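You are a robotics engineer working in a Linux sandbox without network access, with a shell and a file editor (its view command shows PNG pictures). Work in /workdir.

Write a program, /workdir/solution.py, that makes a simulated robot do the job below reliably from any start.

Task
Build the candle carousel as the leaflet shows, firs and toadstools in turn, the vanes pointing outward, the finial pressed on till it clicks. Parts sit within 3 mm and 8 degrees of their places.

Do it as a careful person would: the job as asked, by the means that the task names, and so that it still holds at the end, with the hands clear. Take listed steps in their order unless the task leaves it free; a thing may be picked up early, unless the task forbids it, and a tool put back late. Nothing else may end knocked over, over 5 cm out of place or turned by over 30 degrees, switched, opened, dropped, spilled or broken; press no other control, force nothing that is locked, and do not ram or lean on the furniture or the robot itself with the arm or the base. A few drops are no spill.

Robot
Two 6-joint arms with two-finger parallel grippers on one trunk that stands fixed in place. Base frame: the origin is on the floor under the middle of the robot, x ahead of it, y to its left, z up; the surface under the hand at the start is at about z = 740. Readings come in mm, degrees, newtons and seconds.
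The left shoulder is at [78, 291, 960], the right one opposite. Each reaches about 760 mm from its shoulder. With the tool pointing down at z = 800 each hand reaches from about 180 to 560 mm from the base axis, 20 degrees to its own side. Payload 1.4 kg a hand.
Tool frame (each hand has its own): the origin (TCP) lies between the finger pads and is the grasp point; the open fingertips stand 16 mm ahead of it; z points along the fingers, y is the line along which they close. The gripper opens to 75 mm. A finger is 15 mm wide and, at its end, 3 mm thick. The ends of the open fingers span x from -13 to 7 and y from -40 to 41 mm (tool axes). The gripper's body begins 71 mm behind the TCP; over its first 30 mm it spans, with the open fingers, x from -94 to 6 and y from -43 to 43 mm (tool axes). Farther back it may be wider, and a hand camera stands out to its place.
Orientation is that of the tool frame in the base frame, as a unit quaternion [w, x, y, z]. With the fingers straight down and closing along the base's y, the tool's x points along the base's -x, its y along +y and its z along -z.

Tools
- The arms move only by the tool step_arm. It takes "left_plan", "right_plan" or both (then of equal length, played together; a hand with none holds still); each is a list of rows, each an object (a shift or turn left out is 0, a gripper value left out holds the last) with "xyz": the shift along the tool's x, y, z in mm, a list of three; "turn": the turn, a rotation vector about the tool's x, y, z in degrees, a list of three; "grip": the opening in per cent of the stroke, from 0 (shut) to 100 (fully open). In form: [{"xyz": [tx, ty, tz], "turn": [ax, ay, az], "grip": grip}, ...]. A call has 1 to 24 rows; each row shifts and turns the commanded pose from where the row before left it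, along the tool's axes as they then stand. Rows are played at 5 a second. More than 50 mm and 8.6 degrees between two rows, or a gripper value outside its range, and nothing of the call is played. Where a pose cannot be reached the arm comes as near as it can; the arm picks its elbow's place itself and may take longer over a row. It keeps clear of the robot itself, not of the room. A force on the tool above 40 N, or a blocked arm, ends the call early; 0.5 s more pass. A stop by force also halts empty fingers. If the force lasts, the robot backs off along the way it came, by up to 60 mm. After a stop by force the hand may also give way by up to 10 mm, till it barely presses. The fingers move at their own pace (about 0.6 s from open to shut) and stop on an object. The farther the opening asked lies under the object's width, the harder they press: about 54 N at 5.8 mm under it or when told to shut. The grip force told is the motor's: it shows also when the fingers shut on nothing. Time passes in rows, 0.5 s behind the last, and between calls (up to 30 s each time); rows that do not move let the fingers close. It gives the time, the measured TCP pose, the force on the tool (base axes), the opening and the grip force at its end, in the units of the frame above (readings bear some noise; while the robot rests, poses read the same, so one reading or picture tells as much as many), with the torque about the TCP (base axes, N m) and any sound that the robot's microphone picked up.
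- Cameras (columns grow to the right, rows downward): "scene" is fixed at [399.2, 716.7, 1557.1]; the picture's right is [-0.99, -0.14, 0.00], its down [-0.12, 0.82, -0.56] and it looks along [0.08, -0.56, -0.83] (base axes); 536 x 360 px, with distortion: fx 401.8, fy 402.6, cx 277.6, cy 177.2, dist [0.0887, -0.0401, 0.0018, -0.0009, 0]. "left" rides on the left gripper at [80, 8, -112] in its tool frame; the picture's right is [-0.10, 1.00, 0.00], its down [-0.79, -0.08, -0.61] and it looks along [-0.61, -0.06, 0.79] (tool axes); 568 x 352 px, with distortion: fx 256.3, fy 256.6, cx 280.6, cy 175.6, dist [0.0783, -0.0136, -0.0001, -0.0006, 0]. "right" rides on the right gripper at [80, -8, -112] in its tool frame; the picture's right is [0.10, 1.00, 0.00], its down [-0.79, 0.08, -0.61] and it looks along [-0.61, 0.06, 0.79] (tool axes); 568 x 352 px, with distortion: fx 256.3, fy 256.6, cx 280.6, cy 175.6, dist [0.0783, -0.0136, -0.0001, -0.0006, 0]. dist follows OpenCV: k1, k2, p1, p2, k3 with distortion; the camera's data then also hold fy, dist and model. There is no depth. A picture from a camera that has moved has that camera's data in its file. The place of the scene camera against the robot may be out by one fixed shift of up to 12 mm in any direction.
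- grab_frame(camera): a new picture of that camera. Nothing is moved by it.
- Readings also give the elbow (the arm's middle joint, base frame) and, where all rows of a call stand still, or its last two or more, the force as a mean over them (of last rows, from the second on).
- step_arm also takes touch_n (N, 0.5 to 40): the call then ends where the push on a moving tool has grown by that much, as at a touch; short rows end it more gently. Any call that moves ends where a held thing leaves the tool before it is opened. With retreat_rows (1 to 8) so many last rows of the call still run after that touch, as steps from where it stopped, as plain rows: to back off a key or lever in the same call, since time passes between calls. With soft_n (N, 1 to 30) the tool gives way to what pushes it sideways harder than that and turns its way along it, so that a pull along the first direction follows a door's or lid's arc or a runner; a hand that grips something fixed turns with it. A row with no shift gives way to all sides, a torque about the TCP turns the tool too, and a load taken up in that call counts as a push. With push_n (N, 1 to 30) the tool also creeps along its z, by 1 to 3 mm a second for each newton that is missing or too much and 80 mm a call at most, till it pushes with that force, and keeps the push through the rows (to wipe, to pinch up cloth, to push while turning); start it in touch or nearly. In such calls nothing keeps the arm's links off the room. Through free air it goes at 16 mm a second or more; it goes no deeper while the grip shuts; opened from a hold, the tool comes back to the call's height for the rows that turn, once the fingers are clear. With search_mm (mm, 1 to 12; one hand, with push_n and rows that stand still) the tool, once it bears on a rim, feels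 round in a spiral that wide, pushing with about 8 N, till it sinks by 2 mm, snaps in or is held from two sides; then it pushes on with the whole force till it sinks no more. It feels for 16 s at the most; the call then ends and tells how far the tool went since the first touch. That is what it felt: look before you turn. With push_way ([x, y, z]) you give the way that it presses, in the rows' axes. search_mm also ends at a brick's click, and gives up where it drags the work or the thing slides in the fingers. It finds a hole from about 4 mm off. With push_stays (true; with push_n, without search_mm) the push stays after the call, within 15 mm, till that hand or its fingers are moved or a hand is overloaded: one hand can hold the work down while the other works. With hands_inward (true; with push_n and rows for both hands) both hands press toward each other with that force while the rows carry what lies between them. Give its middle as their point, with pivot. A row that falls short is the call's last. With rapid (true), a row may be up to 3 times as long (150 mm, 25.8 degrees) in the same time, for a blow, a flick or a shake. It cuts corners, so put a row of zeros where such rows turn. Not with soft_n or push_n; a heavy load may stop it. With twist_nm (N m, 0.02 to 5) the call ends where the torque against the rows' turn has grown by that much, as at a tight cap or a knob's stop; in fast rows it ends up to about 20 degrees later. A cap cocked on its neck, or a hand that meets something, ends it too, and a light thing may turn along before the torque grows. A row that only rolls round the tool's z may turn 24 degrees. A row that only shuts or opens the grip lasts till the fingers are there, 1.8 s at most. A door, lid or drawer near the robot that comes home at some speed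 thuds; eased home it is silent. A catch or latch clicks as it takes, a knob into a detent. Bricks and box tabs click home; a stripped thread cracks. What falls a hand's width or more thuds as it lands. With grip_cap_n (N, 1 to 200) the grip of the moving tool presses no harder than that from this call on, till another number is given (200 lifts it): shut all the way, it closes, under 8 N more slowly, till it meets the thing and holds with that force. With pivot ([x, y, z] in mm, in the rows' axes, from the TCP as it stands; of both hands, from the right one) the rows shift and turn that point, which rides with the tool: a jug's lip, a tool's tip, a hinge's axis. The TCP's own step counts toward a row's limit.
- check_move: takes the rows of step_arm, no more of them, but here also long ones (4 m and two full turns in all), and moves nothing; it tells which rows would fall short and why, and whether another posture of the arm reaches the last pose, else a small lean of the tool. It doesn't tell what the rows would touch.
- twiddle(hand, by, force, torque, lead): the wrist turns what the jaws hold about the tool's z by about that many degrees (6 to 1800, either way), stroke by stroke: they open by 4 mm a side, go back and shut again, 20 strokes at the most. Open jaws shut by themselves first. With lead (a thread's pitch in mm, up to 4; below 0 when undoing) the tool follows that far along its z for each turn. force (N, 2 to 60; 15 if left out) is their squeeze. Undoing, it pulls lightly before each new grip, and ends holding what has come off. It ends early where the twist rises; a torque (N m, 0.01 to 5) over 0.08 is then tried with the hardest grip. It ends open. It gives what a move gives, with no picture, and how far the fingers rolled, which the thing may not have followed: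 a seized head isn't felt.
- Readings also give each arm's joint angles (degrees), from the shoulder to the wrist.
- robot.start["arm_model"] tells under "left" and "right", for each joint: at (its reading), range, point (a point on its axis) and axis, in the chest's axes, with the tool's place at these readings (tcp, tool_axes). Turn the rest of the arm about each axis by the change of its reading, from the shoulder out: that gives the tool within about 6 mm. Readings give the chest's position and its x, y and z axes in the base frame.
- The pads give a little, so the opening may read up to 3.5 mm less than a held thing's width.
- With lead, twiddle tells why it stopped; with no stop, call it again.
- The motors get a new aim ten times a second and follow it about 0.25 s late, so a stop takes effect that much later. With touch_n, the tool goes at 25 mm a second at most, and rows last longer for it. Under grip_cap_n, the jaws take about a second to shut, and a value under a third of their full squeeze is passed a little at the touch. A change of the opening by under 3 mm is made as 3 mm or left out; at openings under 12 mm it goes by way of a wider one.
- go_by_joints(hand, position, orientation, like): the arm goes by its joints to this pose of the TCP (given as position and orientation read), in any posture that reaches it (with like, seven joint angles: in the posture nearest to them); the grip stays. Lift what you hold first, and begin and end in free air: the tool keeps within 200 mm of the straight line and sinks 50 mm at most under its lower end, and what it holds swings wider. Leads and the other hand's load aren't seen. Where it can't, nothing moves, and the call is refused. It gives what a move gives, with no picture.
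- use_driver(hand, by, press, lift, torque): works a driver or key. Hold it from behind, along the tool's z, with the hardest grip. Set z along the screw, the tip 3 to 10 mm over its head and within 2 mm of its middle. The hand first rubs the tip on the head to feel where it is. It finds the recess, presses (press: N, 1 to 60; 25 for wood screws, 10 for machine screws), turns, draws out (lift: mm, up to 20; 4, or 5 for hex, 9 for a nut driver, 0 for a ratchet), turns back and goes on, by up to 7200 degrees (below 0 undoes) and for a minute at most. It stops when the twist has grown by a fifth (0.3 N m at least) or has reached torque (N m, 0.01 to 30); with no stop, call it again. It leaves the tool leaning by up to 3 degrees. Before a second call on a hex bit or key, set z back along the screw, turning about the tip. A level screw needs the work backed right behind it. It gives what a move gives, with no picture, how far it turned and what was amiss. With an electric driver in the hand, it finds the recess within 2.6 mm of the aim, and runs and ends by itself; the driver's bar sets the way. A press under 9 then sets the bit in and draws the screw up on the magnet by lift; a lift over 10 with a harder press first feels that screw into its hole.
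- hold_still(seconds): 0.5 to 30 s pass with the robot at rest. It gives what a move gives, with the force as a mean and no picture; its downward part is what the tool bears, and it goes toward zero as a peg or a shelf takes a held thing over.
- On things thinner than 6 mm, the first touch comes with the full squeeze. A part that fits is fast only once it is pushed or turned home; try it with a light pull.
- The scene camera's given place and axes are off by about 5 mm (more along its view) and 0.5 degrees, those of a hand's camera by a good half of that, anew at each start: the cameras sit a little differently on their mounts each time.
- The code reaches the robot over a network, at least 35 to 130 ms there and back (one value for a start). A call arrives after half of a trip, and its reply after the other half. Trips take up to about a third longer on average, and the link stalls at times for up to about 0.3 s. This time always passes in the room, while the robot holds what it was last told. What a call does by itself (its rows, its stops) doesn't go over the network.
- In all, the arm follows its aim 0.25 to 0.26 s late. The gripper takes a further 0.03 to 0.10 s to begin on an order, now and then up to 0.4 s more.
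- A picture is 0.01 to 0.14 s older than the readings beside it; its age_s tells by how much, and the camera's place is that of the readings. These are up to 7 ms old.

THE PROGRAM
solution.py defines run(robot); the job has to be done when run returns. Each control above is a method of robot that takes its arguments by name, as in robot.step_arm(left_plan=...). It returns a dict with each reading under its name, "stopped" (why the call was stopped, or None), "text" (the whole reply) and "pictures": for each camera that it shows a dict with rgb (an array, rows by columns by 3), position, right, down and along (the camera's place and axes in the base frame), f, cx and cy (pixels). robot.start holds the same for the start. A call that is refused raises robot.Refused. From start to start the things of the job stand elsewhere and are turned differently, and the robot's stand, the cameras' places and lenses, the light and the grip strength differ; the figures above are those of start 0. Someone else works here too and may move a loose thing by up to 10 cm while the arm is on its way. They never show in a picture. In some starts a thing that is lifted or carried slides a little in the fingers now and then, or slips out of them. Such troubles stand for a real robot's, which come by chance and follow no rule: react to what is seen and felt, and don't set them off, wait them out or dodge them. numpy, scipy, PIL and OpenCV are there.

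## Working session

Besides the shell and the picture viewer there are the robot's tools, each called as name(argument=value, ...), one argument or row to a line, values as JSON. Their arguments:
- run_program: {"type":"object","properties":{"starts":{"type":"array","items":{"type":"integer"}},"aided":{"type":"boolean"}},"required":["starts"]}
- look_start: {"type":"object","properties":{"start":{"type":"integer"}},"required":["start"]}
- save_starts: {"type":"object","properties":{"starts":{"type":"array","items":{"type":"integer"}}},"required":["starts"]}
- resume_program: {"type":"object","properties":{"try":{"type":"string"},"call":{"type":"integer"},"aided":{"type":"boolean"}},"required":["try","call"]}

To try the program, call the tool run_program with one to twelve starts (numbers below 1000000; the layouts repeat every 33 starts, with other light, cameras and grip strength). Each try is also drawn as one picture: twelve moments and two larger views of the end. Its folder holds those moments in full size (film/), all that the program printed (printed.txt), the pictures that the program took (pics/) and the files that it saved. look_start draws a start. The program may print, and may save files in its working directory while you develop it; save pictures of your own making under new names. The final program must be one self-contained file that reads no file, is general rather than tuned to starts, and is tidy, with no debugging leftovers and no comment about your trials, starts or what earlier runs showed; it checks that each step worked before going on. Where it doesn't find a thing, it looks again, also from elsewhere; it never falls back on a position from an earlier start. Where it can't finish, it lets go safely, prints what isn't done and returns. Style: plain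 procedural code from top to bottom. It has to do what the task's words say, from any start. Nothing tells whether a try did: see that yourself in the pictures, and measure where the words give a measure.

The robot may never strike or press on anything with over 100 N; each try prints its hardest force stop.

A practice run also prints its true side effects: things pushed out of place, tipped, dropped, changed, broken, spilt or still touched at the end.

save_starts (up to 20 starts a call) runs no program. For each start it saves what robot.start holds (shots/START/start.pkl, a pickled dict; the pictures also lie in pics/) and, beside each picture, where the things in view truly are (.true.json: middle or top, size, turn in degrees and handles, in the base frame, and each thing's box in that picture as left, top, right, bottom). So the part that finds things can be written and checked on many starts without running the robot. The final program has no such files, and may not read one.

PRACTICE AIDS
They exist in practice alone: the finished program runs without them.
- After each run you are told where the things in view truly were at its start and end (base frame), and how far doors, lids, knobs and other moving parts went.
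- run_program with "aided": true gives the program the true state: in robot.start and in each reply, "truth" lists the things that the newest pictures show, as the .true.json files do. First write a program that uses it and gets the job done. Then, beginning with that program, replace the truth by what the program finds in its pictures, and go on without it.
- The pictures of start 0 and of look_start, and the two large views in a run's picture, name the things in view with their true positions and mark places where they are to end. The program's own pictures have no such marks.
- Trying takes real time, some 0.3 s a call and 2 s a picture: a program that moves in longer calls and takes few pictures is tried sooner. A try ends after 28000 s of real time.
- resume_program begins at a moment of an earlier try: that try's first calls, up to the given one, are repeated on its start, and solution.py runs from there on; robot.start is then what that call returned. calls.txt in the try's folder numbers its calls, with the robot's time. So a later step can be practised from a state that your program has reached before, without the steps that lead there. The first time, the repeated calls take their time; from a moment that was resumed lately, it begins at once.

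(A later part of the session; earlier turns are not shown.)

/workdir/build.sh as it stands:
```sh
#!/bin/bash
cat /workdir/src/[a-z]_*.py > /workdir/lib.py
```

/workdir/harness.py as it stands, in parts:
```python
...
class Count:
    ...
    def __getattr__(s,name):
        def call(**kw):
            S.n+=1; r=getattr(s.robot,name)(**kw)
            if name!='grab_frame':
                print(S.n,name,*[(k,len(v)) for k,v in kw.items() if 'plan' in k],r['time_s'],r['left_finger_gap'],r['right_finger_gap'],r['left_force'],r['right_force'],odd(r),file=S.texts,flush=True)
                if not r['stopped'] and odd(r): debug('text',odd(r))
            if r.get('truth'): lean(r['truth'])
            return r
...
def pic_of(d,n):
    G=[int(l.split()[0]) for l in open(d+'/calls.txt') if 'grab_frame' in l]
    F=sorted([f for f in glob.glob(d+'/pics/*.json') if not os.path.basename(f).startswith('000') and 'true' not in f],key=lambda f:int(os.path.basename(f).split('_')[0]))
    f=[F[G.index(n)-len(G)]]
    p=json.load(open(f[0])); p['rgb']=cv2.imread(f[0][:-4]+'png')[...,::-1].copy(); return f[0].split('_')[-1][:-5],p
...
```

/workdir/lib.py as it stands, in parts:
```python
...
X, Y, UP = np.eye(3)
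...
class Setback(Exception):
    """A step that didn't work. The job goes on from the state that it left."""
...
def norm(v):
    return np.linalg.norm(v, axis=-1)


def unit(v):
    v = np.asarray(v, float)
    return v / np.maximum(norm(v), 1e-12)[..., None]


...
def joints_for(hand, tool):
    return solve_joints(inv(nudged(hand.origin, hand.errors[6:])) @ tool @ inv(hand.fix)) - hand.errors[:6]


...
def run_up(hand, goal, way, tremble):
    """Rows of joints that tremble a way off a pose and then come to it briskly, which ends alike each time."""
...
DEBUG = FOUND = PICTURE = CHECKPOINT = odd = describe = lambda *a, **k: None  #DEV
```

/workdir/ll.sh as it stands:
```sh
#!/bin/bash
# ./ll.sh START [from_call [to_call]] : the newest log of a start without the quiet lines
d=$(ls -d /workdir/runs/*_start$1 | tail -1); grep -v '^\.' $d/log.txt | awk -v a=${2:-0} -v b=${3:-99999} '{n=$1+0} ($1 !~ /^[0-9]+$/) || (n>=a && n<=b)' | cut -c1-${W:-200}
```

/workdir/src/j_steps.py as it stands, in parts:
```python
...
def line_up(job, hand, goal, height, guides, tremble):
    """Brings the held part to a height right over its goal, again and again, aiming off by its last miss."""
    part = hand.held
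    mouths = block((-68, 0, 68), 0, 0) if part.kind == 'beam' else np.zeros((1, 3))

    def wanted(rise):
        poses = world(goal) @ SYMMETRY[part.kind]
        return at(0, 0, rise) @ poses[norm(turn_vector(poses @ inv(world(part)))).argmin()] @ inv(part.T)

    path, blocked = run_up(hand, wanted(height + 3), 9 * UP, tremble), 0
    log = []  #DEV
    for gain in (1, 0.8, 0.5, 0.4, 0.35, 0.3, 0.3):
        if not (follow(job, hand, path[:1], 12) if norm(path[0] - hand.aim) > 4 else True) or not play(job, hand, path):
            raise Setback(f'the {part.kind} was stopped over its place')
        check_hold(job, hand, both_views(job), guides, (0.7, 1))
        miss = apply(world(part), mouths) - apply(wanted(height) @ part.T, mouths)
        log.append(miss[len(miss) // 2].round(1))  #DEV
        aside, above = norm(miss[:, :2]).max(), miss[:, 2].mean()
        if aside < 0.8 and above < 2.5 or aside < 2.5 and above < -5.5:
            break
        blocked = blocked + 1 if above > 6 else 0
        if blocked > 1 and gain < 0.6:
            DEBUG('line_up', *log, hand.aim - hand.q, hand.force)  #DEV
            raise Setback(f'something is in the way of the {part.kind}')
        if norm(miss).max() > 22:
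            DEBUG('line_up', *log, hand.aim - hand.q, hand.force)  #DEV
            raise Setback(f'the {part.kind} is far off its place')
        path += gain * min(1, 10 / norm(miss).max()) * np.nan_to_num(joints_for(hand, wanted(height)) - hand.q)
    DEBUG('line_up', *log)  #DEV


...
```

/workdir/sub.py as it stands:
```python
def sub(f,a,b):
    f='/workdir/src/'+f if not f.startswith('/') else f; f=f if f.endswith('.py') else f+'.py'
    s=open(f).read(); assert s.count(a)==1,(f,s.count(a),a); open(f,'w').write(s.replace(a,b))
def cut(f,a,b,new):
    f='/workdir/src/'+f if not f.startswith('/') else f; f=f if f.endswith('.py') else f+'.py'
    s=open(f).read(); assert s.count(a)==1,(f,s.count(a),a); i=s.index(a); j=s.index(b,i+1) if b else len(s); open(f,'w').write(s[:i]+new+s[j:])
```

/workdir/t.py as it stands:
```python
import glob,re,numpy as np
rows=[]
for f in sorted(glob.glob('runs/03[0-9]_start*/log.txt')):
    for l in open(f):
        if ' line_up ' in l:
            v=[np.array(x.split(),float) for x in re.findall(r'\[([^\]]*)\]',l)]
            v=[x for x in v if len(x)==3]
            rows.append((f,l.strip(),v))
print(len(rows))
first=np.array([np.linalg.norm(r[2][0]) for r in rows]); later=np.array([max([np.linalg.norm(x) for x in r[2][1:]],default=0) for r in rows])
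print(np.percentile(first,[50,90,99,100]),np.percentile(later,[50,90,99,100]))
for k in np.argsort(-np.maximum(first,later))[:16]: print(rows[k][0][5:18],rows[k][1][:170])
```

View /workdir/v/a.png

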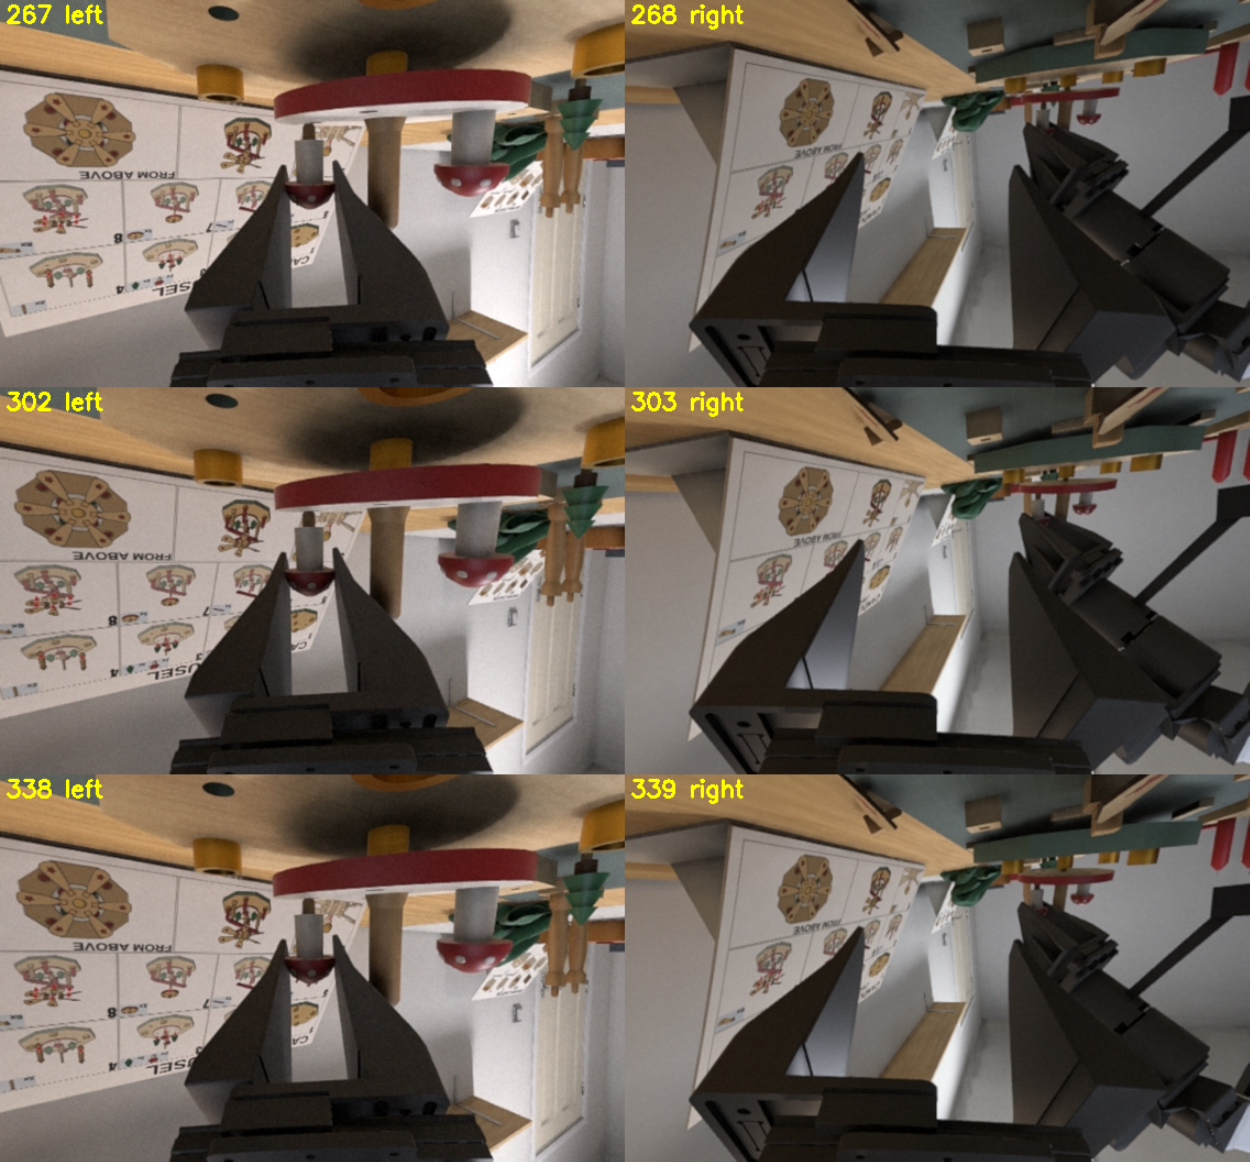

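```bash
cd /workdir; cat >> t.py <<'E'
print()
G=(1,.8,.5,.4,.35,.3,.3); out=[]
for f,l,v in rows:
    acc=np.zeros(2); worst=0
    for g,m in zip(G,v):
        if np.linalg.norm(m[:2])>2.5 and acc@m[:2]>0: worst=max(worst,np.linalg.norm(acc))
        acc+=g*m[:2]
    out.append(worst)
out=np.array(out)
for k in np.argsort(-out)[:18]: print(round(out[k],1),rows[k][0][5:18],rows[k][1][:150])
E
python3 t.py | tail -18
```

```text
28.2 035_start215/ 1391 line_up [0.8 -4.4 -1.7] [-12.3 4.8 -2.7] [-11.6 10.3 -1.3] [-9.3 10.6 -1. ] [-6.3 7. -1.4] [-11.3 10.6 -1.3] [-11.6 10.5 -1.2]
23.2 039_start348/ 271 line_up [-4.9 -4.6 7.1] [-1.3 -9. 4.9] [-0.3 -5.7 1.4] [-1.7 -7. 2.9] [-2.4 -7.1 0.8] [-2.9 -5.6 -0.6] [-1.8 -4.8 -1.3]
22.2 039_start348/ 303 line_up [-5. -12.2 14.4] [-0.1 -4.8 4.7] [-0.4 -4.7 1.6] [1. -3.6 1.4] [1.7 -4.2 1. ] [1.9 -2.1 -0.2] [2. -2.4 -0.1]
19.9 039_start348/ 339 line_up [-5.2 -12. 14.7] [0.6 -4. 1.6] [0.3 -2.8 2.2] [0.6 -4.1 -0.4] [0.2 -3.4 -1.5] [0.6 -2.9 -1.5] [1.5 -2. -1.7]
10.6 030_start177/ 826 line_up [-0.8 2.3 -2.6] [-0.9 0.5 -2.8] [-2. 0.1 -2.4] [-7. 6.2 -7.4] [-7.3 5.5 -12.3] [-6.6 4.9 -9.6] [2.3 0.1 -6.5]
7.5 030_start194/ 1287 line_up [-7.5 3.1 0.4] [1.3 0.8 -0.3] [-1.4 -2.1 -0.7] [-0.1 0.7 -3.2]
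7.3 030_start172/ 1001 line_up [2.3 -2.7 3. ] [1.3 0.4 0.4] [-0. -2.3 0.4] [2.9 -2.2 0.7] [1.4 -2.8 0.4] [2. -2.5 1.1] [0. -2.2 -0.5]
6.2 030_start173/ 168 line_up [1.7 -2. 5.3] [-1.8 -2.1 -1.7] [2.5 -0.1 1.8] [1.4 -2.4 0.7] [0.9 -3. 1. ] [0.5 -3.1 1.2] [-0.4 -1.8 -1.7]
6.1 036_start218/ 85 line_up [-5.8 1.8 -1.7] [-1.9 -2.1 -1.2] [0.7 1.1 0. ] [-0.8 0. -0.3]
5.9 034_start202/ 98 line_up [-6.2 0.9 -1.6] [0.7 1.1 0.8] [-1.6 -2.3 -1.4] [0.8 -0.7 0. ] [1.7 1.9 -0.2] [-1. -1.9 -0.5] [-0.4 -0.6 -0.5]
5.8 037_start247/ 1274 line_up [-5.5 0. 5. ] [-1.1 1.6 -0.7] [1.2 1.3 -0.1] [-0.1 2.2 -0.4] [2.1 0.1 0.6] [-0.4 2.9 -1. ] [-0.6 0.4 -0.7]
5.8 037_start247/ 97 line_up [-5.7 0.8 -0.7] [1.1 -0.2 0.9] [-1. -0.4 -1.4] [-1.1 0. -1. ] [-0.8 2.5 -0.8] [-0.3 -2.4 1.6] [0.2 0.1 1.2]
5.2 030_start168/ 1065 line_up [1.8 -1.9 -1.5] [2.2 1. 1.9] [2.2 -0.3 -0.5] [1.7 -2.2 1.5] [-0.9 -0.7 0.5] [-0.9 1.2 -1. ] [0.1 -2.8 -1.9]
5.1 034_start202/ 458 line_up [-1.7 -6. 5.2] [-0.9 0.6 -2.5] [1.2 1.3 1.1] [-1.2 -0.3 -1.8] [1.2 0.6 2.9] [-2.3 -1. -0.9] [0.7 0.4 0.2]
5.0 034_start199/ 93 line_up [-5.6 -1.1 -0.7] [0.7 1.7 0.1] [0.1 0.9 2. ] [-3.2 0.8 -1.6] [-1.2 -1.5 1.1] [-0.4 0.5 -0.6]
4.8 035_start215/ 947 line_up [-0.7 0.8 -3.1] [-0.4 4.8 -6.2] [-3.9 -0.3 0. ] [0.1 -2.9 -0.4] [-0.4 -1.9 0.9] [-1.8 -1.1 -0.8] [0.3 0.8 -0.3]
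4.4 035_start215/ 292 line_up [-2.1 -2.2 4.3] [-0.1 1.6 1.7] [-0.2 -1. 1.8] [-0.6 0.9 2.9] [-2.5 -0.1 3.4] [-3.1 0.5 3.2] [-3.2 1. 3.4]
4.4 036_start222/ 934 line_up [1.5 4.1 3.3] [-2.3 1.3 -0.1] [0.3 -0.7 -2.9]
```

```bash
cd /workdir; python3 - <<'E'
from sub import *
cut('j_steps','''        blocked = blocked + 1 if above > 6 else 0
''','''    DEBUG('line_up', *log)  #DEV''','''        blocked = blocked + 1 if above > 6 else 0
        held_aside = norm(aimed_off) > 12 and miss[:, :2].mean(0) @ unit(aimed_off) > 2.5
        if blocked > 1 and gain < 0.6 or held_aside or norm(miss).max() > 22:
            DEBUG('line_up', *log, hand.aim - hand.q, hand.force)  #DEV
            raise Setback(f'something is in the way of the {part.kind}')
        share = gain * min(1, 10 / norm(miss).max())
        aimed_off += share * miss[:, :2].mean(0)
        path += share * np.nan_to_num(joints_for(hand, wanted(height)) - hand.q)
''')
sub('j_steps',"path, blocked = run_up(hand, wanted(height + 3), 9 * UP, tremble), 0","path, blocked, aimed_off = run_up(hand, wanted(height + 3), 9 * UP, tremble), 0, np.zeros(2)")
E
grep -n -A32 "^def line_up" src/j_steps.py; ./build.sh; python3 make.py
```

```text
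211:def line_up(job, hand, goal, height, guides, tremble):
212-    """Brings the held part to a height right over its goal, again and again, aiming off by its last miss."""
213-    part = hand.held
214-    mouths = block((-68, 0, 68), 0, 0) if part.kind == 'beam' else np.zeros((1, 3))
215-
216-    def wanted(rise):
217-        poses = world(goal) @ SYMMETRY[part.kind]
218-        return at(0, 0, rise) @ poses[norm(turn_vector(poses @ inv(world(part)))).argmin()] @ inv(part.T)
219-
220-    path, blocked, aimed_off = run_up(hand, wanted(height + 3), 9 * UP, tremble), 0, np.zeros(2)
221-    log = []  #DEV
222-    for gain in (1, 0.8, 0.5, 0.4, 0.35, 0.3, 0.3):
223-        if not (follow(job, hand, path[:1], 12) if norm(path[0] - hand.aim) > 4 else True) or not play(job, hand, path):
224-            raise Setback(f'the {part.kind} was stopped over its place')
225-        check_hold(job, hand, both_views(job), guides, (0.7, 1))
226-        miss = apply(world(part), mouths) - apply(wanted(height) @ part.T, mouths)
227-        log.append(miss[len(miss) // 2].round(1))  #DEV
228-        aside, above = norm(miss[:, :2]).max(), miss[:, 2].mean()
229-        if aside < 0.8 and above < 2.5 or aside < 2.5 and above < -5.5:
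230-            break
231-        blocked = blocked + 1 if above > 6 else 0
232-        held_aside = norm(aimed_off) > 12 and miss[:, :2].mean(0) @ unit(aimed_off) > 2.5
233-        if blocked > 1 and gain < 0.6 or held_aside or norm(miss).max() > 22:
234-            DEBUG('line_up', *log, hand.aim - hand.q, hand.force)  #DEV
235-            raise Setback(f'something is in the way of the {part.kind}')
236-        share = gain * min(1, 10 / norm(miss).max())
237-        aimed_off += share * miss[:, :2].mean(0)
238-        path += share * np.nan_to_num(joints_for(hand, wanted(height)) - hand.q)
239-    DEBUG('line_up', *log)  #DEV
240-
241-
242-def enter(job, hand, goal, depth, guides, tremble=4.2, enough=1.8):
243-    """Gets the held part's peg into its hole, or its hole onto its peg, which it meets so far above its goal."""
2909 lines; 0 over 120
unused top: [] twice: set()
shape UNDEFINED {'flat'}
node UNDEFINED {'more'}
unread fields: set()
```

run_program(
  starts=[353,358,363,368,373,378,383],
  aided=true,
)

```text
start 353: the program ran to its end; ended at 2417 s after 1222 calls; force stops 0; side effects: none; picture: runs/040_start353/film.png
truly, at the start (base frame, mm): spindle turntable middle [641.0, 264.0, 824.0], turned -11.0 degrees; fir figure middle [436.0, 404.0, 776.0], turned 119.0 degrees; toadstool figure middle [437.0, 277.0, 769.0], turned -140.0 degrees; fir figure middle [527.0, 304.0, 776.0], turned -82.0 degrees; toadstool figure middle [340.0, 320.0, 769.0], turned -46.0 degrees; turned pillar middle [574.0, 419.0, 810.0], turned -90.0 degrees; turned pillar middle [574.0, 363.0, 810.0], turned -90.0 degrees; top beam middle [389.0, 331.0, 753.0], turned -90.0 degrees; small candle middle [374.0, 141.0, 780.0], turned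 -90.0 degrees; small candle middle [374.0, 91.0, 780.0], turned -90.0 degrees; small candle middle [374.0, 41.0, 780.0], turned -90.0 degrees; small candle middle [374.0, -9.0, 780.0], turned -90.0 degrees; fan hub middle [372.0, -143.0, 773.0], turned 8.0 degrees; fan vane middle [474.0, -134.0, 764.0], turned -90.0 degrees; fan vane middle [540.0, -134.0, 764.0], turned -90.0 degrees; fan vane middle [665.0, -82.0, 754.0], turned -17.0 degrees
truly, at the end (base frame, mm): spindle turntable middle [538.0, 66.0, 832.0], turned -90.0 degrees; fir figure middle [561.0, 43.0, 811.0], turned -65.0 degrees; toadstool figure middle [561.0, 89.0, 804.0], turned 121.0 degrees; fir figure middle [515.0, 89.0, 811.0], turned -149.0 degrees; toadstool figure middle [515.0, 43.0, 803.0], turned -102.0 degrees; turned pillar middle [538.0, -2.0, 814.0], turned -121.0 degrees; turned pillar middle [538.0, 134.0, 814.0], turned -119.0 degrees; top beam middle [538.0, 66.0, 866.0], turned 90.0 degrees; small candle middle [484.0, 120.0, 798.0], turned -90.0 degrees; small candle middle [484.0, 12.0, 798.0], turned -90.0 degrees; small candle middle [592.0, 119.0, 798.0], turned -140.0 degrees; small candle middle [592.0, 13.0, 798.0], turned -50.0 degrees; fan hub middle [537.0, 65.0, 911.0], turned -82.0 degrees; fan vane middle [528.0, 128.0, 912.0], turned 98.0 degrees; fan vane middle [478.0, 89.0, 910.0], turned 158.0 degrees; fan vane middle [546.0, 3.0, 910.0], turned -82.0 degrees
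The carousel is built.

start 358: the program ran to its end; ended at 5328 s after 2493 calls; force stops 0; side effects: carousel vane3 on the floor; picture: runs/040_start358/film.png
truly, at the start (base frame, mm): spindle turntable middle [658.0, 341.0, 815.0], turned 111.0 degrees; fir figure middle [615.0, 475.0, 767.0], turned 95.0 degrees; toadstool figure middle [505.0, 315.0, 769.0], turned -106.0 degrees; fir figure middle [523.0, 362.0, 776.0], turned 19.0 degrees; toadstool figure middle [332.0, 254.0, 769.0], turned -37.0 degrees; turned pillar middle [574.0, 419.0, 810.0], turned -90.0 degrees; turned pillar middle [574.0, 363.0, 810.0], turned -90.0 degrees; top beam middle [387.0, 401.0, 753.0], turned 53.0 degrees; small candle middle [374.0, 141.0, 780.0], turned -90.0 degrees; small candle middle [374.0, 91.0, 780.0], turned -90.0 degrees; small candle middle [374.0, 41.0, 780.0], turned -90.0 degrees; small candle middle [374.0, -9.0, 780.0], turned -90.0 degrees; fan hub middle [345.0, -97.0, 773.0], turned 2.0 degrees; fan vane middle [458.0, -149.0, 759.0], turned -155.0 degrees; fan vane middle [540.0, -134.0, 764.0], turned -90.0 degrees; fan vane middle [664.0, -98.0, 751.0], turned 47.0 degrees
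truly, at the end (base frame, mm): spindle turntable middle [537.0, 66.0, 832.0], turned 85.0 degrees; toadstool figure middle [517.0, 92.0, 803.0], turned -117.0 degrees; turned pillar middle [538.0, 134.0, 814.0], turned -120.0 degrees; turned pillar middle [538.0, -2.0, 814.0], turned -111.0 degrees; top beam middle [537.0, 66.0, 866.0], turned 90.0 degrees; small candle middle [484.0, 120.0, 798.0], turned -79.0 degrees; small candle middle [484.0, 13.0, 798.0], turned -101.0 degrees; small candle middle [592.0, 119.0, 798.0], turned -81.0 degrees; fan hub middle [537.0, 67.0, 911.0], turned -36.0 degrees; fan vane middle [544.0, 130.0, 909.0], turned 84.0 degrees; fan vane middle [479.0, 42.0, 912.0], turned -156.0 degrees; fan vane middle [595.0, 92.0, 911.0], turned 24.0 degrees; fan vane middle [588.0, 30.0, 913.0], turned -36.0 degrees; fan vane middle [486.0, 104.0, 909.0], turned 144.0 degrees; glitter finial middle [635.0, -228.0, 760.0], turned -151.0 degrees
Setback: the left hand cannot reach its goal
Setback: the right hand did not get to its goal
Setback: the vane is not in the right hand
Setback: no vane is to be seen
Setback: no vane is to be seen
Setback: no vane is to be seen
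Setback: no vane is to be seen
Setback: no vane is to be seen
Setback: no vane is to be seen
Setback: no vane is to be seen
Setback: no vane is to be seen
Setback: no vane is to be seen
Setback: no vane is to be seen
Setback: no vane is to be seen
Setback: no vane is to be seen
Setback: no vane is to be seen
Setback: no vane is to be seen
Setback: the vane is not where it was
Setback: no vane is to be seen
Setback: no vane is to be seen
Setback: the vane is not where it was
Setback: the vane is not where it was
Setback: the vane is not where it was
Setback: the vane is not where it was
Setback: the fingers did not close well on the vane
Setback: the vane is not where it was
Setback: no vane is to be seen
Setback: no vane is to be seen
Setback: no vane is to be seen
Not done: these parts are not in their places: {'vane': 1, 'finial': 1}

start 363: the program ran to its end; ended at 3521 s after 1689 calls; force stops 0; side effects: none; picture: runs/040_start363/film.png
truly, at the start (base frame, mm): spindle turntable middle [552.0, 271.0, 824.0], turned 109.0 degrees; fir figure middle [421.0, 462.0, 776.0], turned 140.0 degrees; toadstool figure middle [285.0, 304.0, 769.0], turned 102.0 degrees; fir figure middle [281.0, 404.0, 776.0], turned -67.0 degrees; toadstool figure middle [235.0, 29.0, 769.0], turned 115.0 degrees; turned pillar middle [474.0, 419.0, 810.0], turned -90.0 degrees; turned pillar middle [474.0, 363.0, 810.0], turned -90.0 degrees; top beam middle [309.0, 460.0, 753.0], turned 3.0 degrees; small candle middle [274.0, 141.0, 780.0], turned -90.0 degrees; small candle middle [274.0, 91.0, 780.0], turned -90.0 degrees; small candle middle [274.0, 41.0, 780.0], turned -90.0 degrees; small candle middle [274.0, -9.0, 780.0], turned -90.0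 degrees; fan hub middle [227.0, -124.0, 773.0], turned 18.0 degrees; fan vane middle [372.0, -89.0, 761.0], turned -127.0 degrees; fan vane middle [440.0, -134.0, 764.0], turned -90.0 degrees; fan vane middle [551.0, -79.0, 753.0], turned 174.0 degrees
truly, at the end (base frame, mm): spindle turntable middle [438.0, 66.0, 832.0], turned 78.0 degrees; fir figure middle [420.0, 94.0, 811.0], turned 103.0 degrees; toadstool figure middle [410.0, 48.0, 803.0], turned 67.0 degrees; fir figure middle [456.0, 39.0, 811.0], turned -111.0 degrees; toadstool figure middle [465.0, 84.0, 803.0], turned 108.0 degrees; turned pillar middle [438.0, -2.0, 814.0], turned -110.0 degrees; turned pillar middle [438.0, 134.0, 814.0], turned -130.0 degrees; top beam middle [438.0, 66.0, 866.0], turned -90.0 degrees; small candle middle [384.0, 120.0, 798.0], turned -110.0 degrees; small candle middle [384.0, 13.0, 798.0], turned -121.0 degrees; small candle middle [492.0, 13.0, 798.0], turned -109.0 degrees; small candle middle [492.0, 120.0, 798.0], turned -62.0 degrees; fan hub middle [346.0, 58.0, 781.0], turned 58.0 degrees; fan vane middle [372.0, -89.0, 761.0], turned -127.0 degrees; fan vane middle [440.0, -134.0, 764.0], turned -90.0 degrees; fan vane middle [551.0, -79.0, 753.0], turned 174.0 degrees
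Setback: the hub was stopped over its place
Setback: the hub is not in the left hand
Setback: the fingers did not close well on the hub
Setback: the fingers did not close well on the hub
Setback: the fingers did not close well on the hub
Setback: the fingers did not close well on the hub
Setback: the fingers did not close well on the hub
Setback: the fingers did not close well on the hub
Setback: the fingers did not close well on the hub
Setback: the fingers did not close well on the hub
Setback: the fingers did not close well on the hub
Setback: the fingers did not close well on the hub
Setback: the fingers did not close well on the hub
Setback: the fingers did not close well on the hub
Setback: the fingers did not close well on the hub
Setback: the fingers did not close well on the hub
Setback: the fingers did not close well on the hub
Setback: the fingers did not close well on the hub
Setback: the fingers did not close well on the hub
Setback: the fingers did not close well on the hub
Setback: the fingers did not close well on the hub
Setback: the fingers did not close well on the hub
Setback: the fingers did not close well on the hub
Setback: the fingers did not close well on the hub
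Setback: the fingers did not close well on the hub
Setback: the fingers did not close well on the hub
Not done: these parts are not in their places: {'hub': 1, 'vane': 6, 'finial': 1}

start 368: the program ran to its end; ended at 3014 s after 1538 calls; force stops 1, the hardest at 40 N; side effects: none; picture: runs/040_start368/film.png
truly, at the start (base frame, mm): spindle turntable middle [624.0, 216.0, 824.0], turned -90.0 degrees; fir figure middle [538.0, 410.0, 776.0], turned 173.0 degrees; toadstool figure middle [582.0, 326.0, 769.0], turned -17.0 degrees; fir figure middle [492.0, 247.0, 776.0], turned 46.0 degrees; toadstool figure middle [377.0, 113.0, 769.0], turned 171.0 degrees; turned pillar middle [624.0, 369.0, 810.0], turned -90.0 degrees; turned pillar middle [624.0, 313.0, 810.0], turned -90.0 degrees; top beam middle [439.0, 281.0, 753.0], turned -90.0 degrees; small candle middle [424.0, 91.0, 780.0], turned -90.0 degrees; small candle middle [424.0, 41.0, 780.0], turned -90.0 degrees; small candle middle [424.0, -9.0, 780.0], turned -90.0 degrees; small candle middle [424.0, -59.0, 780.0], turned -90.0 degrees; fan hub middle [381.0, -165.0, 773.0], turned 117.0 degrees; fan vane middle [524.0, -184.0, 764.0], turned -90.0 degrees; fan vane middle [590.0, -184.0, 764.0], turned -90.0 degrees; fan vane middle [664.0, -144.0, 760.0], turned 31.0 degrees
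truly, at the end (base frame, mm): spindle turntable middle [587.0, 16.0, 832.0], turned -57.0 degrees; fir figure middle [620.0, 9.0, 811.0], turned -100.0 degrees; toadstool figure middle [594.0, 48.0, 803.0], turned -66.0 degrees; fir figure middle [555.0, 23.0, 811.0], turned 65.0 degrees; toadstool figure middle [580.0, -16.0, 804.0], turned -149.0 degrees; turned pillar middle [588.0, 84.0, 814.0], turned -120.0 degrees; turned pillar middle [588.0, -52.0, 814.0], turned -99.0 degrees; top beam middle [588.0, 16.0, 866.0], turned 90.0 degrees; small candle middle [641.0, 70.0, 798.0], turned -130.0 degrees; small candle middle [534.0, 69.0, 798.0], turned -89.0 degrees; small candle middle [534.0, -38.0, 798.0], turned -99.0 degrees; small candle middle [642.0, -38.0, 798.0], turned -50.0 degrees; fan hub middle [587.0, 16.0, 911.0], turned -170.0 degrees; fan vane middle [565.0, -43.0, 911.0], turned -110.0 degrees; fan vane middle [627.0, -32.0, 911.0], turned -50.0 degrees; fan vane middle [547.0, 64.0, 911.0], turned 130.0 degrees
Setback: the vane does not go home
Setback: the fingers did not close well on the vane
Setback: the right hand was stopped on its way to the finial
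The carousel is built.

start 373: the program ran to its end; ended at 2580 s after 1310 calls; force stops 0; side effects: none; picture: runs/040_start373/film.png
truly, at the start (base frame, mm): spindle turntable middle [612.0, 354.0, 824.0], turned -171.0 degrees; fir figure middle [462.0, 601.0, 767.0], turned -133.0 degrees; toadstool figure middle [474.0, 458.0, 771.0], turned -90.0 degrees; fir figure middle [370.0, 399.0, 776.0], turned 36.0 degrees; toadstool figure middle [326.0, 236.0, 769.0], turned 68.0 degrees; turned pillar middle [574.0, 519.0, 810.0], turned -90.0 degrees; turned pillar middle [574.0, 463.0, 810.0], turned -90.0 degrees; top beam middle [396.0, 546.0, 753.0], turned 93.0 degrees; small candle middle [374.0, 241.0, 780.0], turned -90.0 degrees; small candle middle [374.0, 191.0, 780.0], turned -90.0 degrees; small candle middle [374.0, 141.0, 780.0], turned -90.0 degrees; small candle middle [374.0, 91.0, 780.0], turned -90.0 degrees; fan hub middle [341.0, -7.0, 773.0], turned 1.0 degrees; fan vane middle [478.0, 1.0, 760.0], turned 87.0 degrees; fan vane middle [540.0, -34.0, 764.0], turned -90.0 degrees; fan vane middle [674.0, -65.0, 754.0], turned 17.0 degrees
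truly, at the end (base frame, mm): spindle turntable middle [537.0, 166.0, 832.0], turned 121.0 degrees; fir figure middle [545.0, 198.0, 811.0], turned 116.0 degrees; toadstool figure middle [569.0, 158.0, 804.0], turned 129.0 degrees; fir figure middle [529.0, 134.0, 811.0], turned -132.0 degrees; toadstool figure middle [505.0, 174.0, 803.0], turned 16.0 degrees; turned pillar middle [538.0, 98.0, 814.0], turned -129.0 degrees; turned pillar middle [538.0, 234.0, 814.0], turned -119.0 degrees; top beam middle [537.0, 167.0, 866.0], turned -90.0 degrees; small candle middle [591.0, 112.0, 798.0], turned -60.0 degrees; small candle middle [484.0, 113.0, 798.0], turned -99.0 degrees; small candle middle [484.0, 220.0, 798.0], turned -80.0 degrees; small candle middle [591.0, 220.0, 798.0], turned -50.0 degrees; fan hub middle [537.0, 166.0, 911.0], turned -117.0 degrees; fan vane middle [600.0, 169.0, 912.0], turned 3.0 degrees; fan vane middle [503.0, 219.0, 911.0], turned 123.0 degrees; fan vane middle [571.0, 113.0, 911.0], turned -57.0 degrees
Setback: the hub is not where it was
The carousel is built.

start 378: the program ran to its end; ended at 2466 s after 1242 calls; force stops 0; side effects: none; picture: runs/040_start378/film.png
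truly, at the start (base frame, mm): spindle turntable middle [499.0, 246.0, 824.0], turned 87.0 degrees; fir figure middle [513.0, 479.0, 767.0], turned 115.0 degrees; toadstool figure middle [267.0, 391.0, 769.0], turned -174.0 degrees; fir figure middle [467.0, 517.0, 767.0], turned -64.0 degrees; toadstool figure middle [214.0, 298.0, 760.0], turned -17.0 degrees; turned pillar middle [474.0, 419.0, 810.0], turned -90.0 degrees; turned pillar middle [474.0, 363.0, 810.0], turned -90.0 degrees; top beam middle [317.0, 308.0, 753.0], turned -81.0 degrees; small candle middle [274.0, 141.0, 780.0], turned -90.0 degrees; small candle middle [274.0, 91.0, 780.0], turned -90.0 degrees; small candle middle [274.0, 41.0, 780.0], turned -90.0 degrees; small candle middle [274.0, -9.0, 780.0], turned -90.0 degrees; fan hub middle [268.0, -99.0, 773.0], turned -120.0 degrees; fan vane middle [207.0, 23.0, 755.0], turned 107.0 degrees; fan vane middle [440.0, -134.0, 764.0], turned -90.0 degrees; fan vane middle [561.0, -91.0, 751.0], turned 34.0 degrees
truly, at the end (base frame, mm): spindle turntable middle [438.0, 66.0, 832.0], turned 56.0 degrees; toadstool figure middle [431.0, 98.0, 803.0], turned -121.0 degrees; fir figure middle [405.0, 60.0, 811.0], turned -82.0 degrees; toadstool figure middle [444.0, 34.0, 804.0], turned -140.0 degrees; turned pillar middle [438.0, -3.0, 814.0], turned -120.0 degrees; turned pillar middle [438.0, 134.0, 814.0], turned -120.0 degrees; top beam middle [437.0, 65.0, 866.0], turned -90.0 degrees; small candle middle [492.0, 120.0, 798.0], turned -81.0 degrees; small candle middle [384.0, 119.0, 798.0], turned -111.0 degrees; small candle middle [492.0, 12.0, 798.0], turned -109.0 degrees; small candle middle [384.0, 12.0, 798.0], turned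 -59.0 degrees; fan hub middle [437.0, 66.0, 911.0], turned -77.0 degrees; fan vane middle [484.0, 109.0, 911.0], turned 43.0 degrees; fan vane middle [451.0, 5.0, 911.0], turned -77.0 degrees; fan vane middle [377.0, 85.0, 911.0], turned 163.0 degrees; fan vane middle [497.0, 47.0, 911.0], turned -17.0 degrees
Setback: the toadstool is not where it was
Setback: the right camera cannot see the place of the vane
Setback: the right camera cannot see the place of the vane
Setback: the right camera cannot see the place of the vane
The carousel is built.

start 383: the program ran to its end; ended at 2138 s after 1087 calls; force stops 0; side effects: none; picture: runs/040_start383/film.png
truly, at the start (base frame, mm): spindle turntable middle [642.0, 224.0, 806.0], turned 96.0 degrees; fir figure middle [440.0, 463.0, 776.0], turned 60.0 degrees; toadstool figure middle [476.0, 361.0, 769.0], turned -48.0 degrees; fir figure middle [377.0, 361.0, 760.0], turned -84.0 degrees; toadstool figure middle [284.0, 85.0, 769.0], turned 178.0 degrees; turned pillar middle [524.0, 419.0, 810.0], turned -90.0 degrees; turned pillar middle [524.0, 363.0, 810.0], turned -90.0 degrees; top beam middle [301.0, 284.0, 753.0], turned 105.0 degrees; small candle middle [324.0, 141.0, 780.0], turned -90.0 degrees; small candle middle [324.0, 91.0, 780.0], turned -90.0 degrees; small candle middle [324.0, 41.0, 780.0], turned -90.0 degrees; small candle middle [324.0, -9.0, 780.0], turned -90.0 degrees; fan hub middle [308.0, -126.0, 773.0], turned 43.0 degrees; fan vane middle [421.0, -100.0, 760.0], turned -101.0 degrees; fan vane middle [490.0, -134.0, 764.0], turned -90.0 degrees; fan vane middle [556.0, -134.0, 764.0], turned -90.0 degrees
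truly, at the end (base frame, mm): spindle turntable middle [487.0, 66.0, 832.0], turned 67.0 degrees; fir figure middle [518.0, 78.0, 811.0], turned 79.0 degrees; toadstool figure middle [475.0, 97.0, 803.0], turned -92.0 degrees; fir figure middle [457.0, 54.0, 811.0], turned -122.0 degrees; toadstool figure middle [500.0, 36.0, 804.0], turned 142.0 degrees; turned pillar middle [488.0, 134.0, 814.0], turned -130.0 degrees; turned pillar middle [488.0, -2.0, 814.0], turned -90.0 degrees; top beam middle [488.0, 66.0, 866.0], turned -90.0 degrees; small candle middle [434.0, 12.0, 798.0], turned -109.0 degrees; small candle middle [542.0, 13.0, 798.0], turned -60.0 degrees; small candle middle [542.0, 120.0, 798.0], turned -69.0 degrees; small candle middle [434.0, 120.0, 798.0], turned -91.0 degrees; fan hub middle [487.0, 67.0, 911.0], turned 79.0 degrees; fan vane middle [475.0, 5.0, 912.0], turned -101.0 degrees; fan vane middle [427.0, 46.0, 911.0], turned -161.0 degrees; fan vane middle [534.0, 25.0, 912.0], turned -41.0 degrees
The carousel is built.
```

```bash
cd /workdir; grep -n SETBACK runs/040_start363/log.txt | head -3; n=$(grep -h "SETBACK" runs/040_start363/log.txt | head -1 | awk '{print $1}'); W=200 ./ll.sh 363 $((n-40)) $((n+130)) | head -70; awk -v n=$n '$1>=n-14 && $1<=n+4' runs/040_start363/texts.txt | cut -c1-260
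```

```text
736: 613 SETBACK the hub was stopped over its place 
752: 623 SETBACK the hub is not in the left hand 
826: 698 SETBACK the fingers did not close well on the hub 
 574 line_up [-1.1 0.5 -0.1] [0.6 0.3 4.4] [-0.8 -0.3 -6.2]
 577 entry [-0.9 -0.2 -5.1] [1.1 -0.4 0.6]
 581 pushed 3 [-0.2 -0. 0.3 -0. 0.2 0.2] [-0.4 0.8 1.1] False [-36. 42. -21. 66. 3. 56.]
 586 left beam 0.84 402 [0.4 0.3 0.2 0.1 0.1 0.3] []
 586 -- 1010s cpu198 357MB 12 seated
 586 fetch hub left 2 1.0 18 at[-1.98 5.44 40.89] w11.8 tilt40 [-210. -190. 24.] 0
 591 before hub 0.76 318 True [-0.2 -0.4 -0.2 -0.3 0.3 -0.1]
 597 reached hub 0.9 [-1.4 1.4 -0.3]
 600 hold hub [(0.74)] 311 11.6 1 [-0.6 0.1 0.2 0.7 0.8 -0.2]
 600 -- 1029s cpu203 357MB 12 seated
 601 hold hub [(0.75)] 311 11.6 1 [-0. 0. 0. 0. 0. 0.]
 601 deliver hub left 0.3 None None
 605 hold hub [(0.71), (0.73)] 564 11.6 1 [-0.1 -0.1 0.3 0. 0.1 0.2]
 605 hold hub [(0.71), (0.74)] 563 11.6 1 [0. -0. -0. 0. 0. 0.]
 612 STOP left stopped in row 22 (left hand): the held thing left the tool; the commanded pose is now the measured one ['stopped in row 22 (left hand): the held thing left the tool; the commanded pose
 613 SETBACK the hub was stopped over its place 
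 613 -- 1049s cpu205 357MB 12 seated
 622 review 4 can 0.88/88 can 0.86/89 can 0.83/77 can 0.84/112 pil 0.73/208 pil 0.70/207 toa 0.79/88 toa 0.77/149 fir 0.68/224 tur 0.67/535 bea 0.87/749 fir 0.70/224
 622 -- 1058s cpu207 357MB 12 seated
 623 hold hub [(0.05)] 293 0.0 10 [0.1 -0.7 0.1 -1.6 3.4 1.7]
 623 SETBACK the hub is not in the left hand 
 623 -- 1059s cpu207 357MB 12 seated
 632 -- 1072s cpu212 357MB 12 seated
 644 look left [((0.0), 68), ((0.0), 68)] [0. 0. 0. 0. 0. 0.]
 685 survey 23 [] [('fir', (0.58))]
 685 -- 1127s cpu220 357MB 12 seated
 685 fetch hub right 2 0.0 20 at[6.79 1.2 39.79] w11.8 tilt50 [-102. -21. 37.] 59
 689 before hub 0.65 302 True [-0.2 0.3 -0. 0.2 0.2 0.2]
 695 reached hub 0.9 [-0.6 -0.2 -0.7]
 696 gap 19.4 11.8
 698 SETBACK the fingers did not close well on the hub 
 698 -- 1145s cpu225 357MB 12 seated
 717 review 8 can 0.81/157 can 0.86/156 can 0.83/148 can 0.82/222 pil 0.70/329 pil 0.59/352 toa 0.70/157 toa 0.78/307 fir 0.65/408 tur 0.62/1230 bea 0.82/1312 fir 0.60/247
 717 -- 1167s cpu228 357MB 12 seated
 727 -- 1180s cpu231 357MB 12 seated
 727 fetch hub left 2 1.0 22 at[7.79 -0. 38.5 ] w11.8 tilt60 [-103. -20. 38.] 59
 731 before hub 0.53 237 True [-0.1 -0.1 0. 0.3 0.1 -0.3]
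 737 reached hub 0.9 [-1.4 0. 0.4]
 738 gap 20.7 11.8
 740 SETBACK the fingers did not close well on the hub 
 740 -- 1200s cpu235 357MB 12 seated
599 step_arm ('left_plan', 16) 1201.9 11.6 42.5 [-0.2, -0.1, -1.5] [0.6, -0.4, 0.4] []
602 step_arm ('left_plan', 20) 1207.4 11.6 42.5 [1.9, -0.7, 0.2] [0.5, 0.3, -0.5] []
603 step_arm ('right_plan', 15) 1211.4 11.6 42.5 [2.2, -1.1, -0.3] [-3.0, 0.1, -0.5] []
606 step_arm ('left_plan', 24) 1217.4 11.6 42.5 [-0.2, -0.4, 0.8] [-2.0, -1.0, -0.4] []
609 step_arm ('left_plan', 24) 1223.2 11.6 42.5 [-0.9, 0.5, 1.5] [-1.3, -0.2, -0.5] []
612 step_arm ('left_plan', 24) 1228.2 0.0 42.5 [1.9, -2.1, 1.3] [-1.7, -1.3, -0.5] ['stopped in row 22 (left hand): the held thing left the tool; the commanded pose is now the measured one']
613 go_by_joints 1229.0 0.0 42.5 [-1.3, -0.1, -1.1] [0.1, 0.5, -0.2] []
614 step_arm ('left_plan', 16) 1232.9 0.0 42.5 [0.6, -1.2, -0.4] [-0.3, -0.4, -0.6] []
615 step_arm ('right_plan', 15) 1236.5 0.0 42.5 [0.2, -0.2, 0.6] [0.9, 0.3, -0.5] []
617 step_arm ('right_plan', 12) 1239.9 0.0 42.5 [0.3, -1.5, -0.5] [-0.1, -0.5, -0.3] []
```

```bash
cd /workdir; grep SETBACK runs/040_start358/log.txt | head -4; n=$(grep -h "SETBACK" runs/040_start358/log.txt | sed -n 2p | awk '{print $1}'); W=200 ./ll.sh 358 $((n-40)) $((n+30)) | head -70; awk -v n=$n '$1>=n-14 && $1<=n+4' runs/040_start358/texts.txt | cut -c1-260
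```

```text
 254 SETBACK the left hand cannot reach its goal 
 1020 SETBACK the right hand did not get to its goal 
 1032 SETBACK the vane is not in the right hand 
 1198 SETBACK no vane is to be seen 
 982 line_up [-1. -2.5 -0.9] [0.4 0.7 -0.9] [0.1 -0.9 0.4] [0.1 -0.1 0.3]
 985 entry [-0.2 0. -4.6] [0.7 -0.7 1.6]
 989 pushed 3 [0.1 0. 0.4 -0.1 -0.8 0.8] [-1.1 -0.2 1.3] False [-51. 23. 32. -22. 62. -61.]
 994 left vane 0.81 225 [-0.5 0.3 0.5 2.5 1.8 0.2] [([-0.29, 1.17, 138.13, 3.34, -2.56, -96.64])]
 994 -- 1643s cpu323 393MB 17 seated
 994 fetch vane right 8 41.0 291 at[67. -14.1 13.51] w2.0 tilt112 [-180. -278. 10.] 73
 999 before vane 0.74 172 True [-0.5 0.2 -0.5 0.7 -0.8 -0.2]
 1008 reached vane 0.7 [-0.6 -0.5 -1.6]
 1011 hold vane [(0.76)] 167 1.0 0 [0. 0.1 -0.3 -0.4 0.3 -0.6]
 1011 -- 1665s cpu328 393MB 17 seated
 1012 hold vane [(0.75)] 167 1.0 0 [0. 0. -0.2 0. -0. -0.1]
 1016 hold vane [(0.69), (0.7)] 373 1.0 0 [0.2 -0.2 -0.9 0.2 -0.1 0.2]
 1016 find_held [(0.66), (0.6), (0.61), (0.6)] 0.7 0 [0.1 -0.1 -0.1 -0. -0.1 0. ]
 1016 hold vane [(0.69), (0.69)] 373 1.0 0 [-0.1 0. -0. 0. 0.1 -0. ]
 1016 deliver vane right inf None (41, 'at[31.39 7.13 23.5 ] w2.0 tilt65')
 1019 STOP right stopped in row 12 (right hand): the held thing left the tool; the commanded pose is now the measured one ['heard: thud', 'stopped in row 12 (right hand): the held thing left the tool;
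 1020 text ['heard: thud, thud']
 1020 SETBACK the right hand did not get to its goal 
 1020 -- 1681s cpu330 393MB 17 seated
 1021 -- 1683s cpu331 393MB 17 seated
 1031 review 4 can 0.50/13 >> 0.84/41 can 0.89/34 can 0.84/76 can 0.83/83 pil 0.59/131 pil 0.60/168 toa 0.71/152 toa 0.78/61 fir 0.56/93 van 0.64/312 van 0.66/487 van 0.71/539 van 0.64/581 tur 0.66/38
 1031 -- 1698s cpu334 393MB 17 seated
 1032 hold vane [(0.16)] 164 0.0 2 [-1. 1.1 -0.4 -1.9 -1.3 -1. ]
 1032 SETBACK the vane is not in the right hand 
 1032 -- 1699s cpu335 393MB 17 seated
 1050 review 8 can 0.89/144 can 0.89/98 can 0.83/161 can 0.84/201 pil 0.70/325 pil 0.76/354 toa 0.76/303 toa 0.80/151 fir 0.67/229 van 0.69/955 van 0.63/679 van 0.71/1091 van 0.63/988 tur 0.67/848 hub
 1050 -- 1722s cpu339 393MB 17 seated
1006 step_arm ('right_plan', 5) 2015.7 65.4 23.9 [-0.6, 0.2, -0.3] [-0.6, 0.3, -1.7] []
1007 step_arm ('right_plan', 24) 2021.1 65.4 23.9 [-0.1, -0.2, -1.6] [-0.8, 0.6, 0.9] []
1009 step_arm ('right_plan', 1) 2022.3 65.4 1.0 [-0.1, -0.8, -0.3] [0.7, -0.8, 1.5] []
1010 step_arm ('right_plan', 16) 2026.1 65.4 1.0 [-0.4, 0.0, -1.0] [0.4, 0.2, -0.1] []
1013 step_arm ('right_plan', 13) 2029.9 65.4 1.0 [-0.2, -0.2, -0.3] [0.9, 0.6, 0.0] []
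1014 step_arm ('left_plan', 17) 2034.0 65.4 1.0 [0.1, 1.4, -0.9] [1.6, 0.1, -0.3] []
1017 step_arm ('left_plan', 17) 2040.3 65.4 1.0 [1.7, -0.2, 0.1] [1.1, 0.0, 0.1] []
1018 step_arm ('left_plan', 1) 2041.5 16.1 1.0 [0.2, -0.9, 0.9] [1.7, 0.1, 0.1] []
1019 step_arm ('right_plan', 22) 2044.4 16.1 0.0 [-0.1, -0.5, 0.1] [-0.2, 0.1, 1.6] ['heard: thud', 'stopped in row 12 (right hand): the held thing left the tool; the commanded pose is now the measured one']
1020 go_by_joints 2045.2 16.1 0.0 [0.3, 0.5, -0.1] [-0.2, -0.2, -1.3] ['heard: thud, thud']
1021 step_arm ('right_plan', 20) 2049.9 16.1 0.0 [-0.1, 0.4, 0.1] [0.4, 0.3, 0.1] []
1022 step_arm ('left_plan', 16) 2053.9 16.1 0.0 [-5.7, 2.1, -2.8] [0.5, 0.2, -0.9] []
1024 step_arm ('left_plan', 5) 2056.0 16.1 0.0 [0.8, -1.1, -0.5] [0.2, 0.3, -0.5] []
```

```bash
cd /workdir; grep -E " gap | fetch hub" runs/040_start363/log.txt | awk '{printf "%s ", $0; if ($2=="gap") print ""}' | cut -c1-130 | head -16; python3 - <<'E'
from harness import *
d='/workdir/runs/040_start363'
G=[int(l.split()[0]) for l in open(d+'/calls.txt') if 'grab_frame' in l]
sel=[689,695,731,737]+[g for g in G if g>740][:2]
ims=[]
for n in sel:
    name,p=pic_of(d,n); im=p['rgb'][...,::-1].copy(); cv2.putText(im,f'{n} {name}',(5,20),0,.7,(0,255,255),2); ims.append(im)
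im=np.vstack([np.hstack(ims[k:k+2]) for k in range(0,6,2)])
cv2.imwrite('v/a.png',cv2.resize(im,None,fx=1.2,fy=1.2))
E
```

```text
 586 fetch hub left 2 1.0 18 at[-1.98 5.44 40.89] w11.8 tilt40 [-210. -190. 24.] 0  685 fetch hub right 2 0.0 20 at[6.79 1.2 39.79
 727 fetch hub left 2 1.0 22 at[7.79 -0. 38.5 ] w11.8 tilt60 [-103. -20. 38.] 59  738 gap 20.7 11.8 
 767 fetch hub left 1 3.0 0 at[6.48 -2.36 39.79] w11.8 tilt50 [-102. -22. 37.] 59  777 gap 19.6 11.8 
 806 fetch hub left 2 3.0 2 at[2.89 5.01 40.89] w11.8 tilt40 [-102. -22. 38.] 59  822 gap 19.6 11.8 
 851 fetch hub right 4 0.0 20 at[5.28 -4.43 39.79] w11.8 tilt50 [-103. -18. 38.] 59  863 gap 20.2 11.8 
 895 fetch hub left 2 3.0 2 at[3.72 4.43 40.89] w11.8 tilt40 [-103. -16. 38.] 59  905 gap 20.6 11.8 
 936 fetch hub right 1 4.0 2 at[-3.72 -4.43 40.89] w11.8 tilt40 [-102. -17. 38.] 59  947 gap 19.6 11.8 
 978 fetch hub right 2 4.0 2 at[5.01 2.89 40.89] w11.8 tilt40 [-102. -19. 38.] 59  989 gap 20.7 11.8 
 1020 fetch hub left 5 1.0 24 at[-5.44 6.48 37.08] w11.8 tilt70 [-103. -15. 38.] 59  1031 gap 20.4 11.8 
 1060 fetch hub right 5 1.0 18 at[-1. 5.7 40.89] w11.8 tilt40 [-103. -13. 38.] 59  1075 gap 19.4 11.8 
 1106 fetch hub left 4 3.0 2 at[5.44 1.98 40.89] w11.8 tilt40 [-102. -14. 38.] 59  1122 gap 20.7 11.8 
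 1151 fetch hub right 5 0.0 26 at[-5.7 6.79 35.56] w11.8 tilt80 [-101. -8. 38.] 59  1163 gap 19.4 11.8 
 1194 fetch hub left 4 3.0 2 at[5.44 1.98 40.89] w11.8 tilt40 [-101. -8. 38.] 59  1204 gap 19.6 11.8 
 1233 fetch hub left 4 3.0 0 at[6.89 0. 39.79] w11.8 tilt50 [-101. -4. 38.] 59  1246 gap 20.7 11.8 
 1276 fetch hub right 6 0.0 24 at[1.47 -8.33 37.08] w11.8 tilt70 [-102. -2. 38.] 59  1288 gap 20.7 11.8 
 1320 fetch hub right 2 5.0 0 at[-4.43 -5.28 39.79] w11.8 tilt50 [-101. -5. 38.] 59  1332 gap 20.7 11.8 
```

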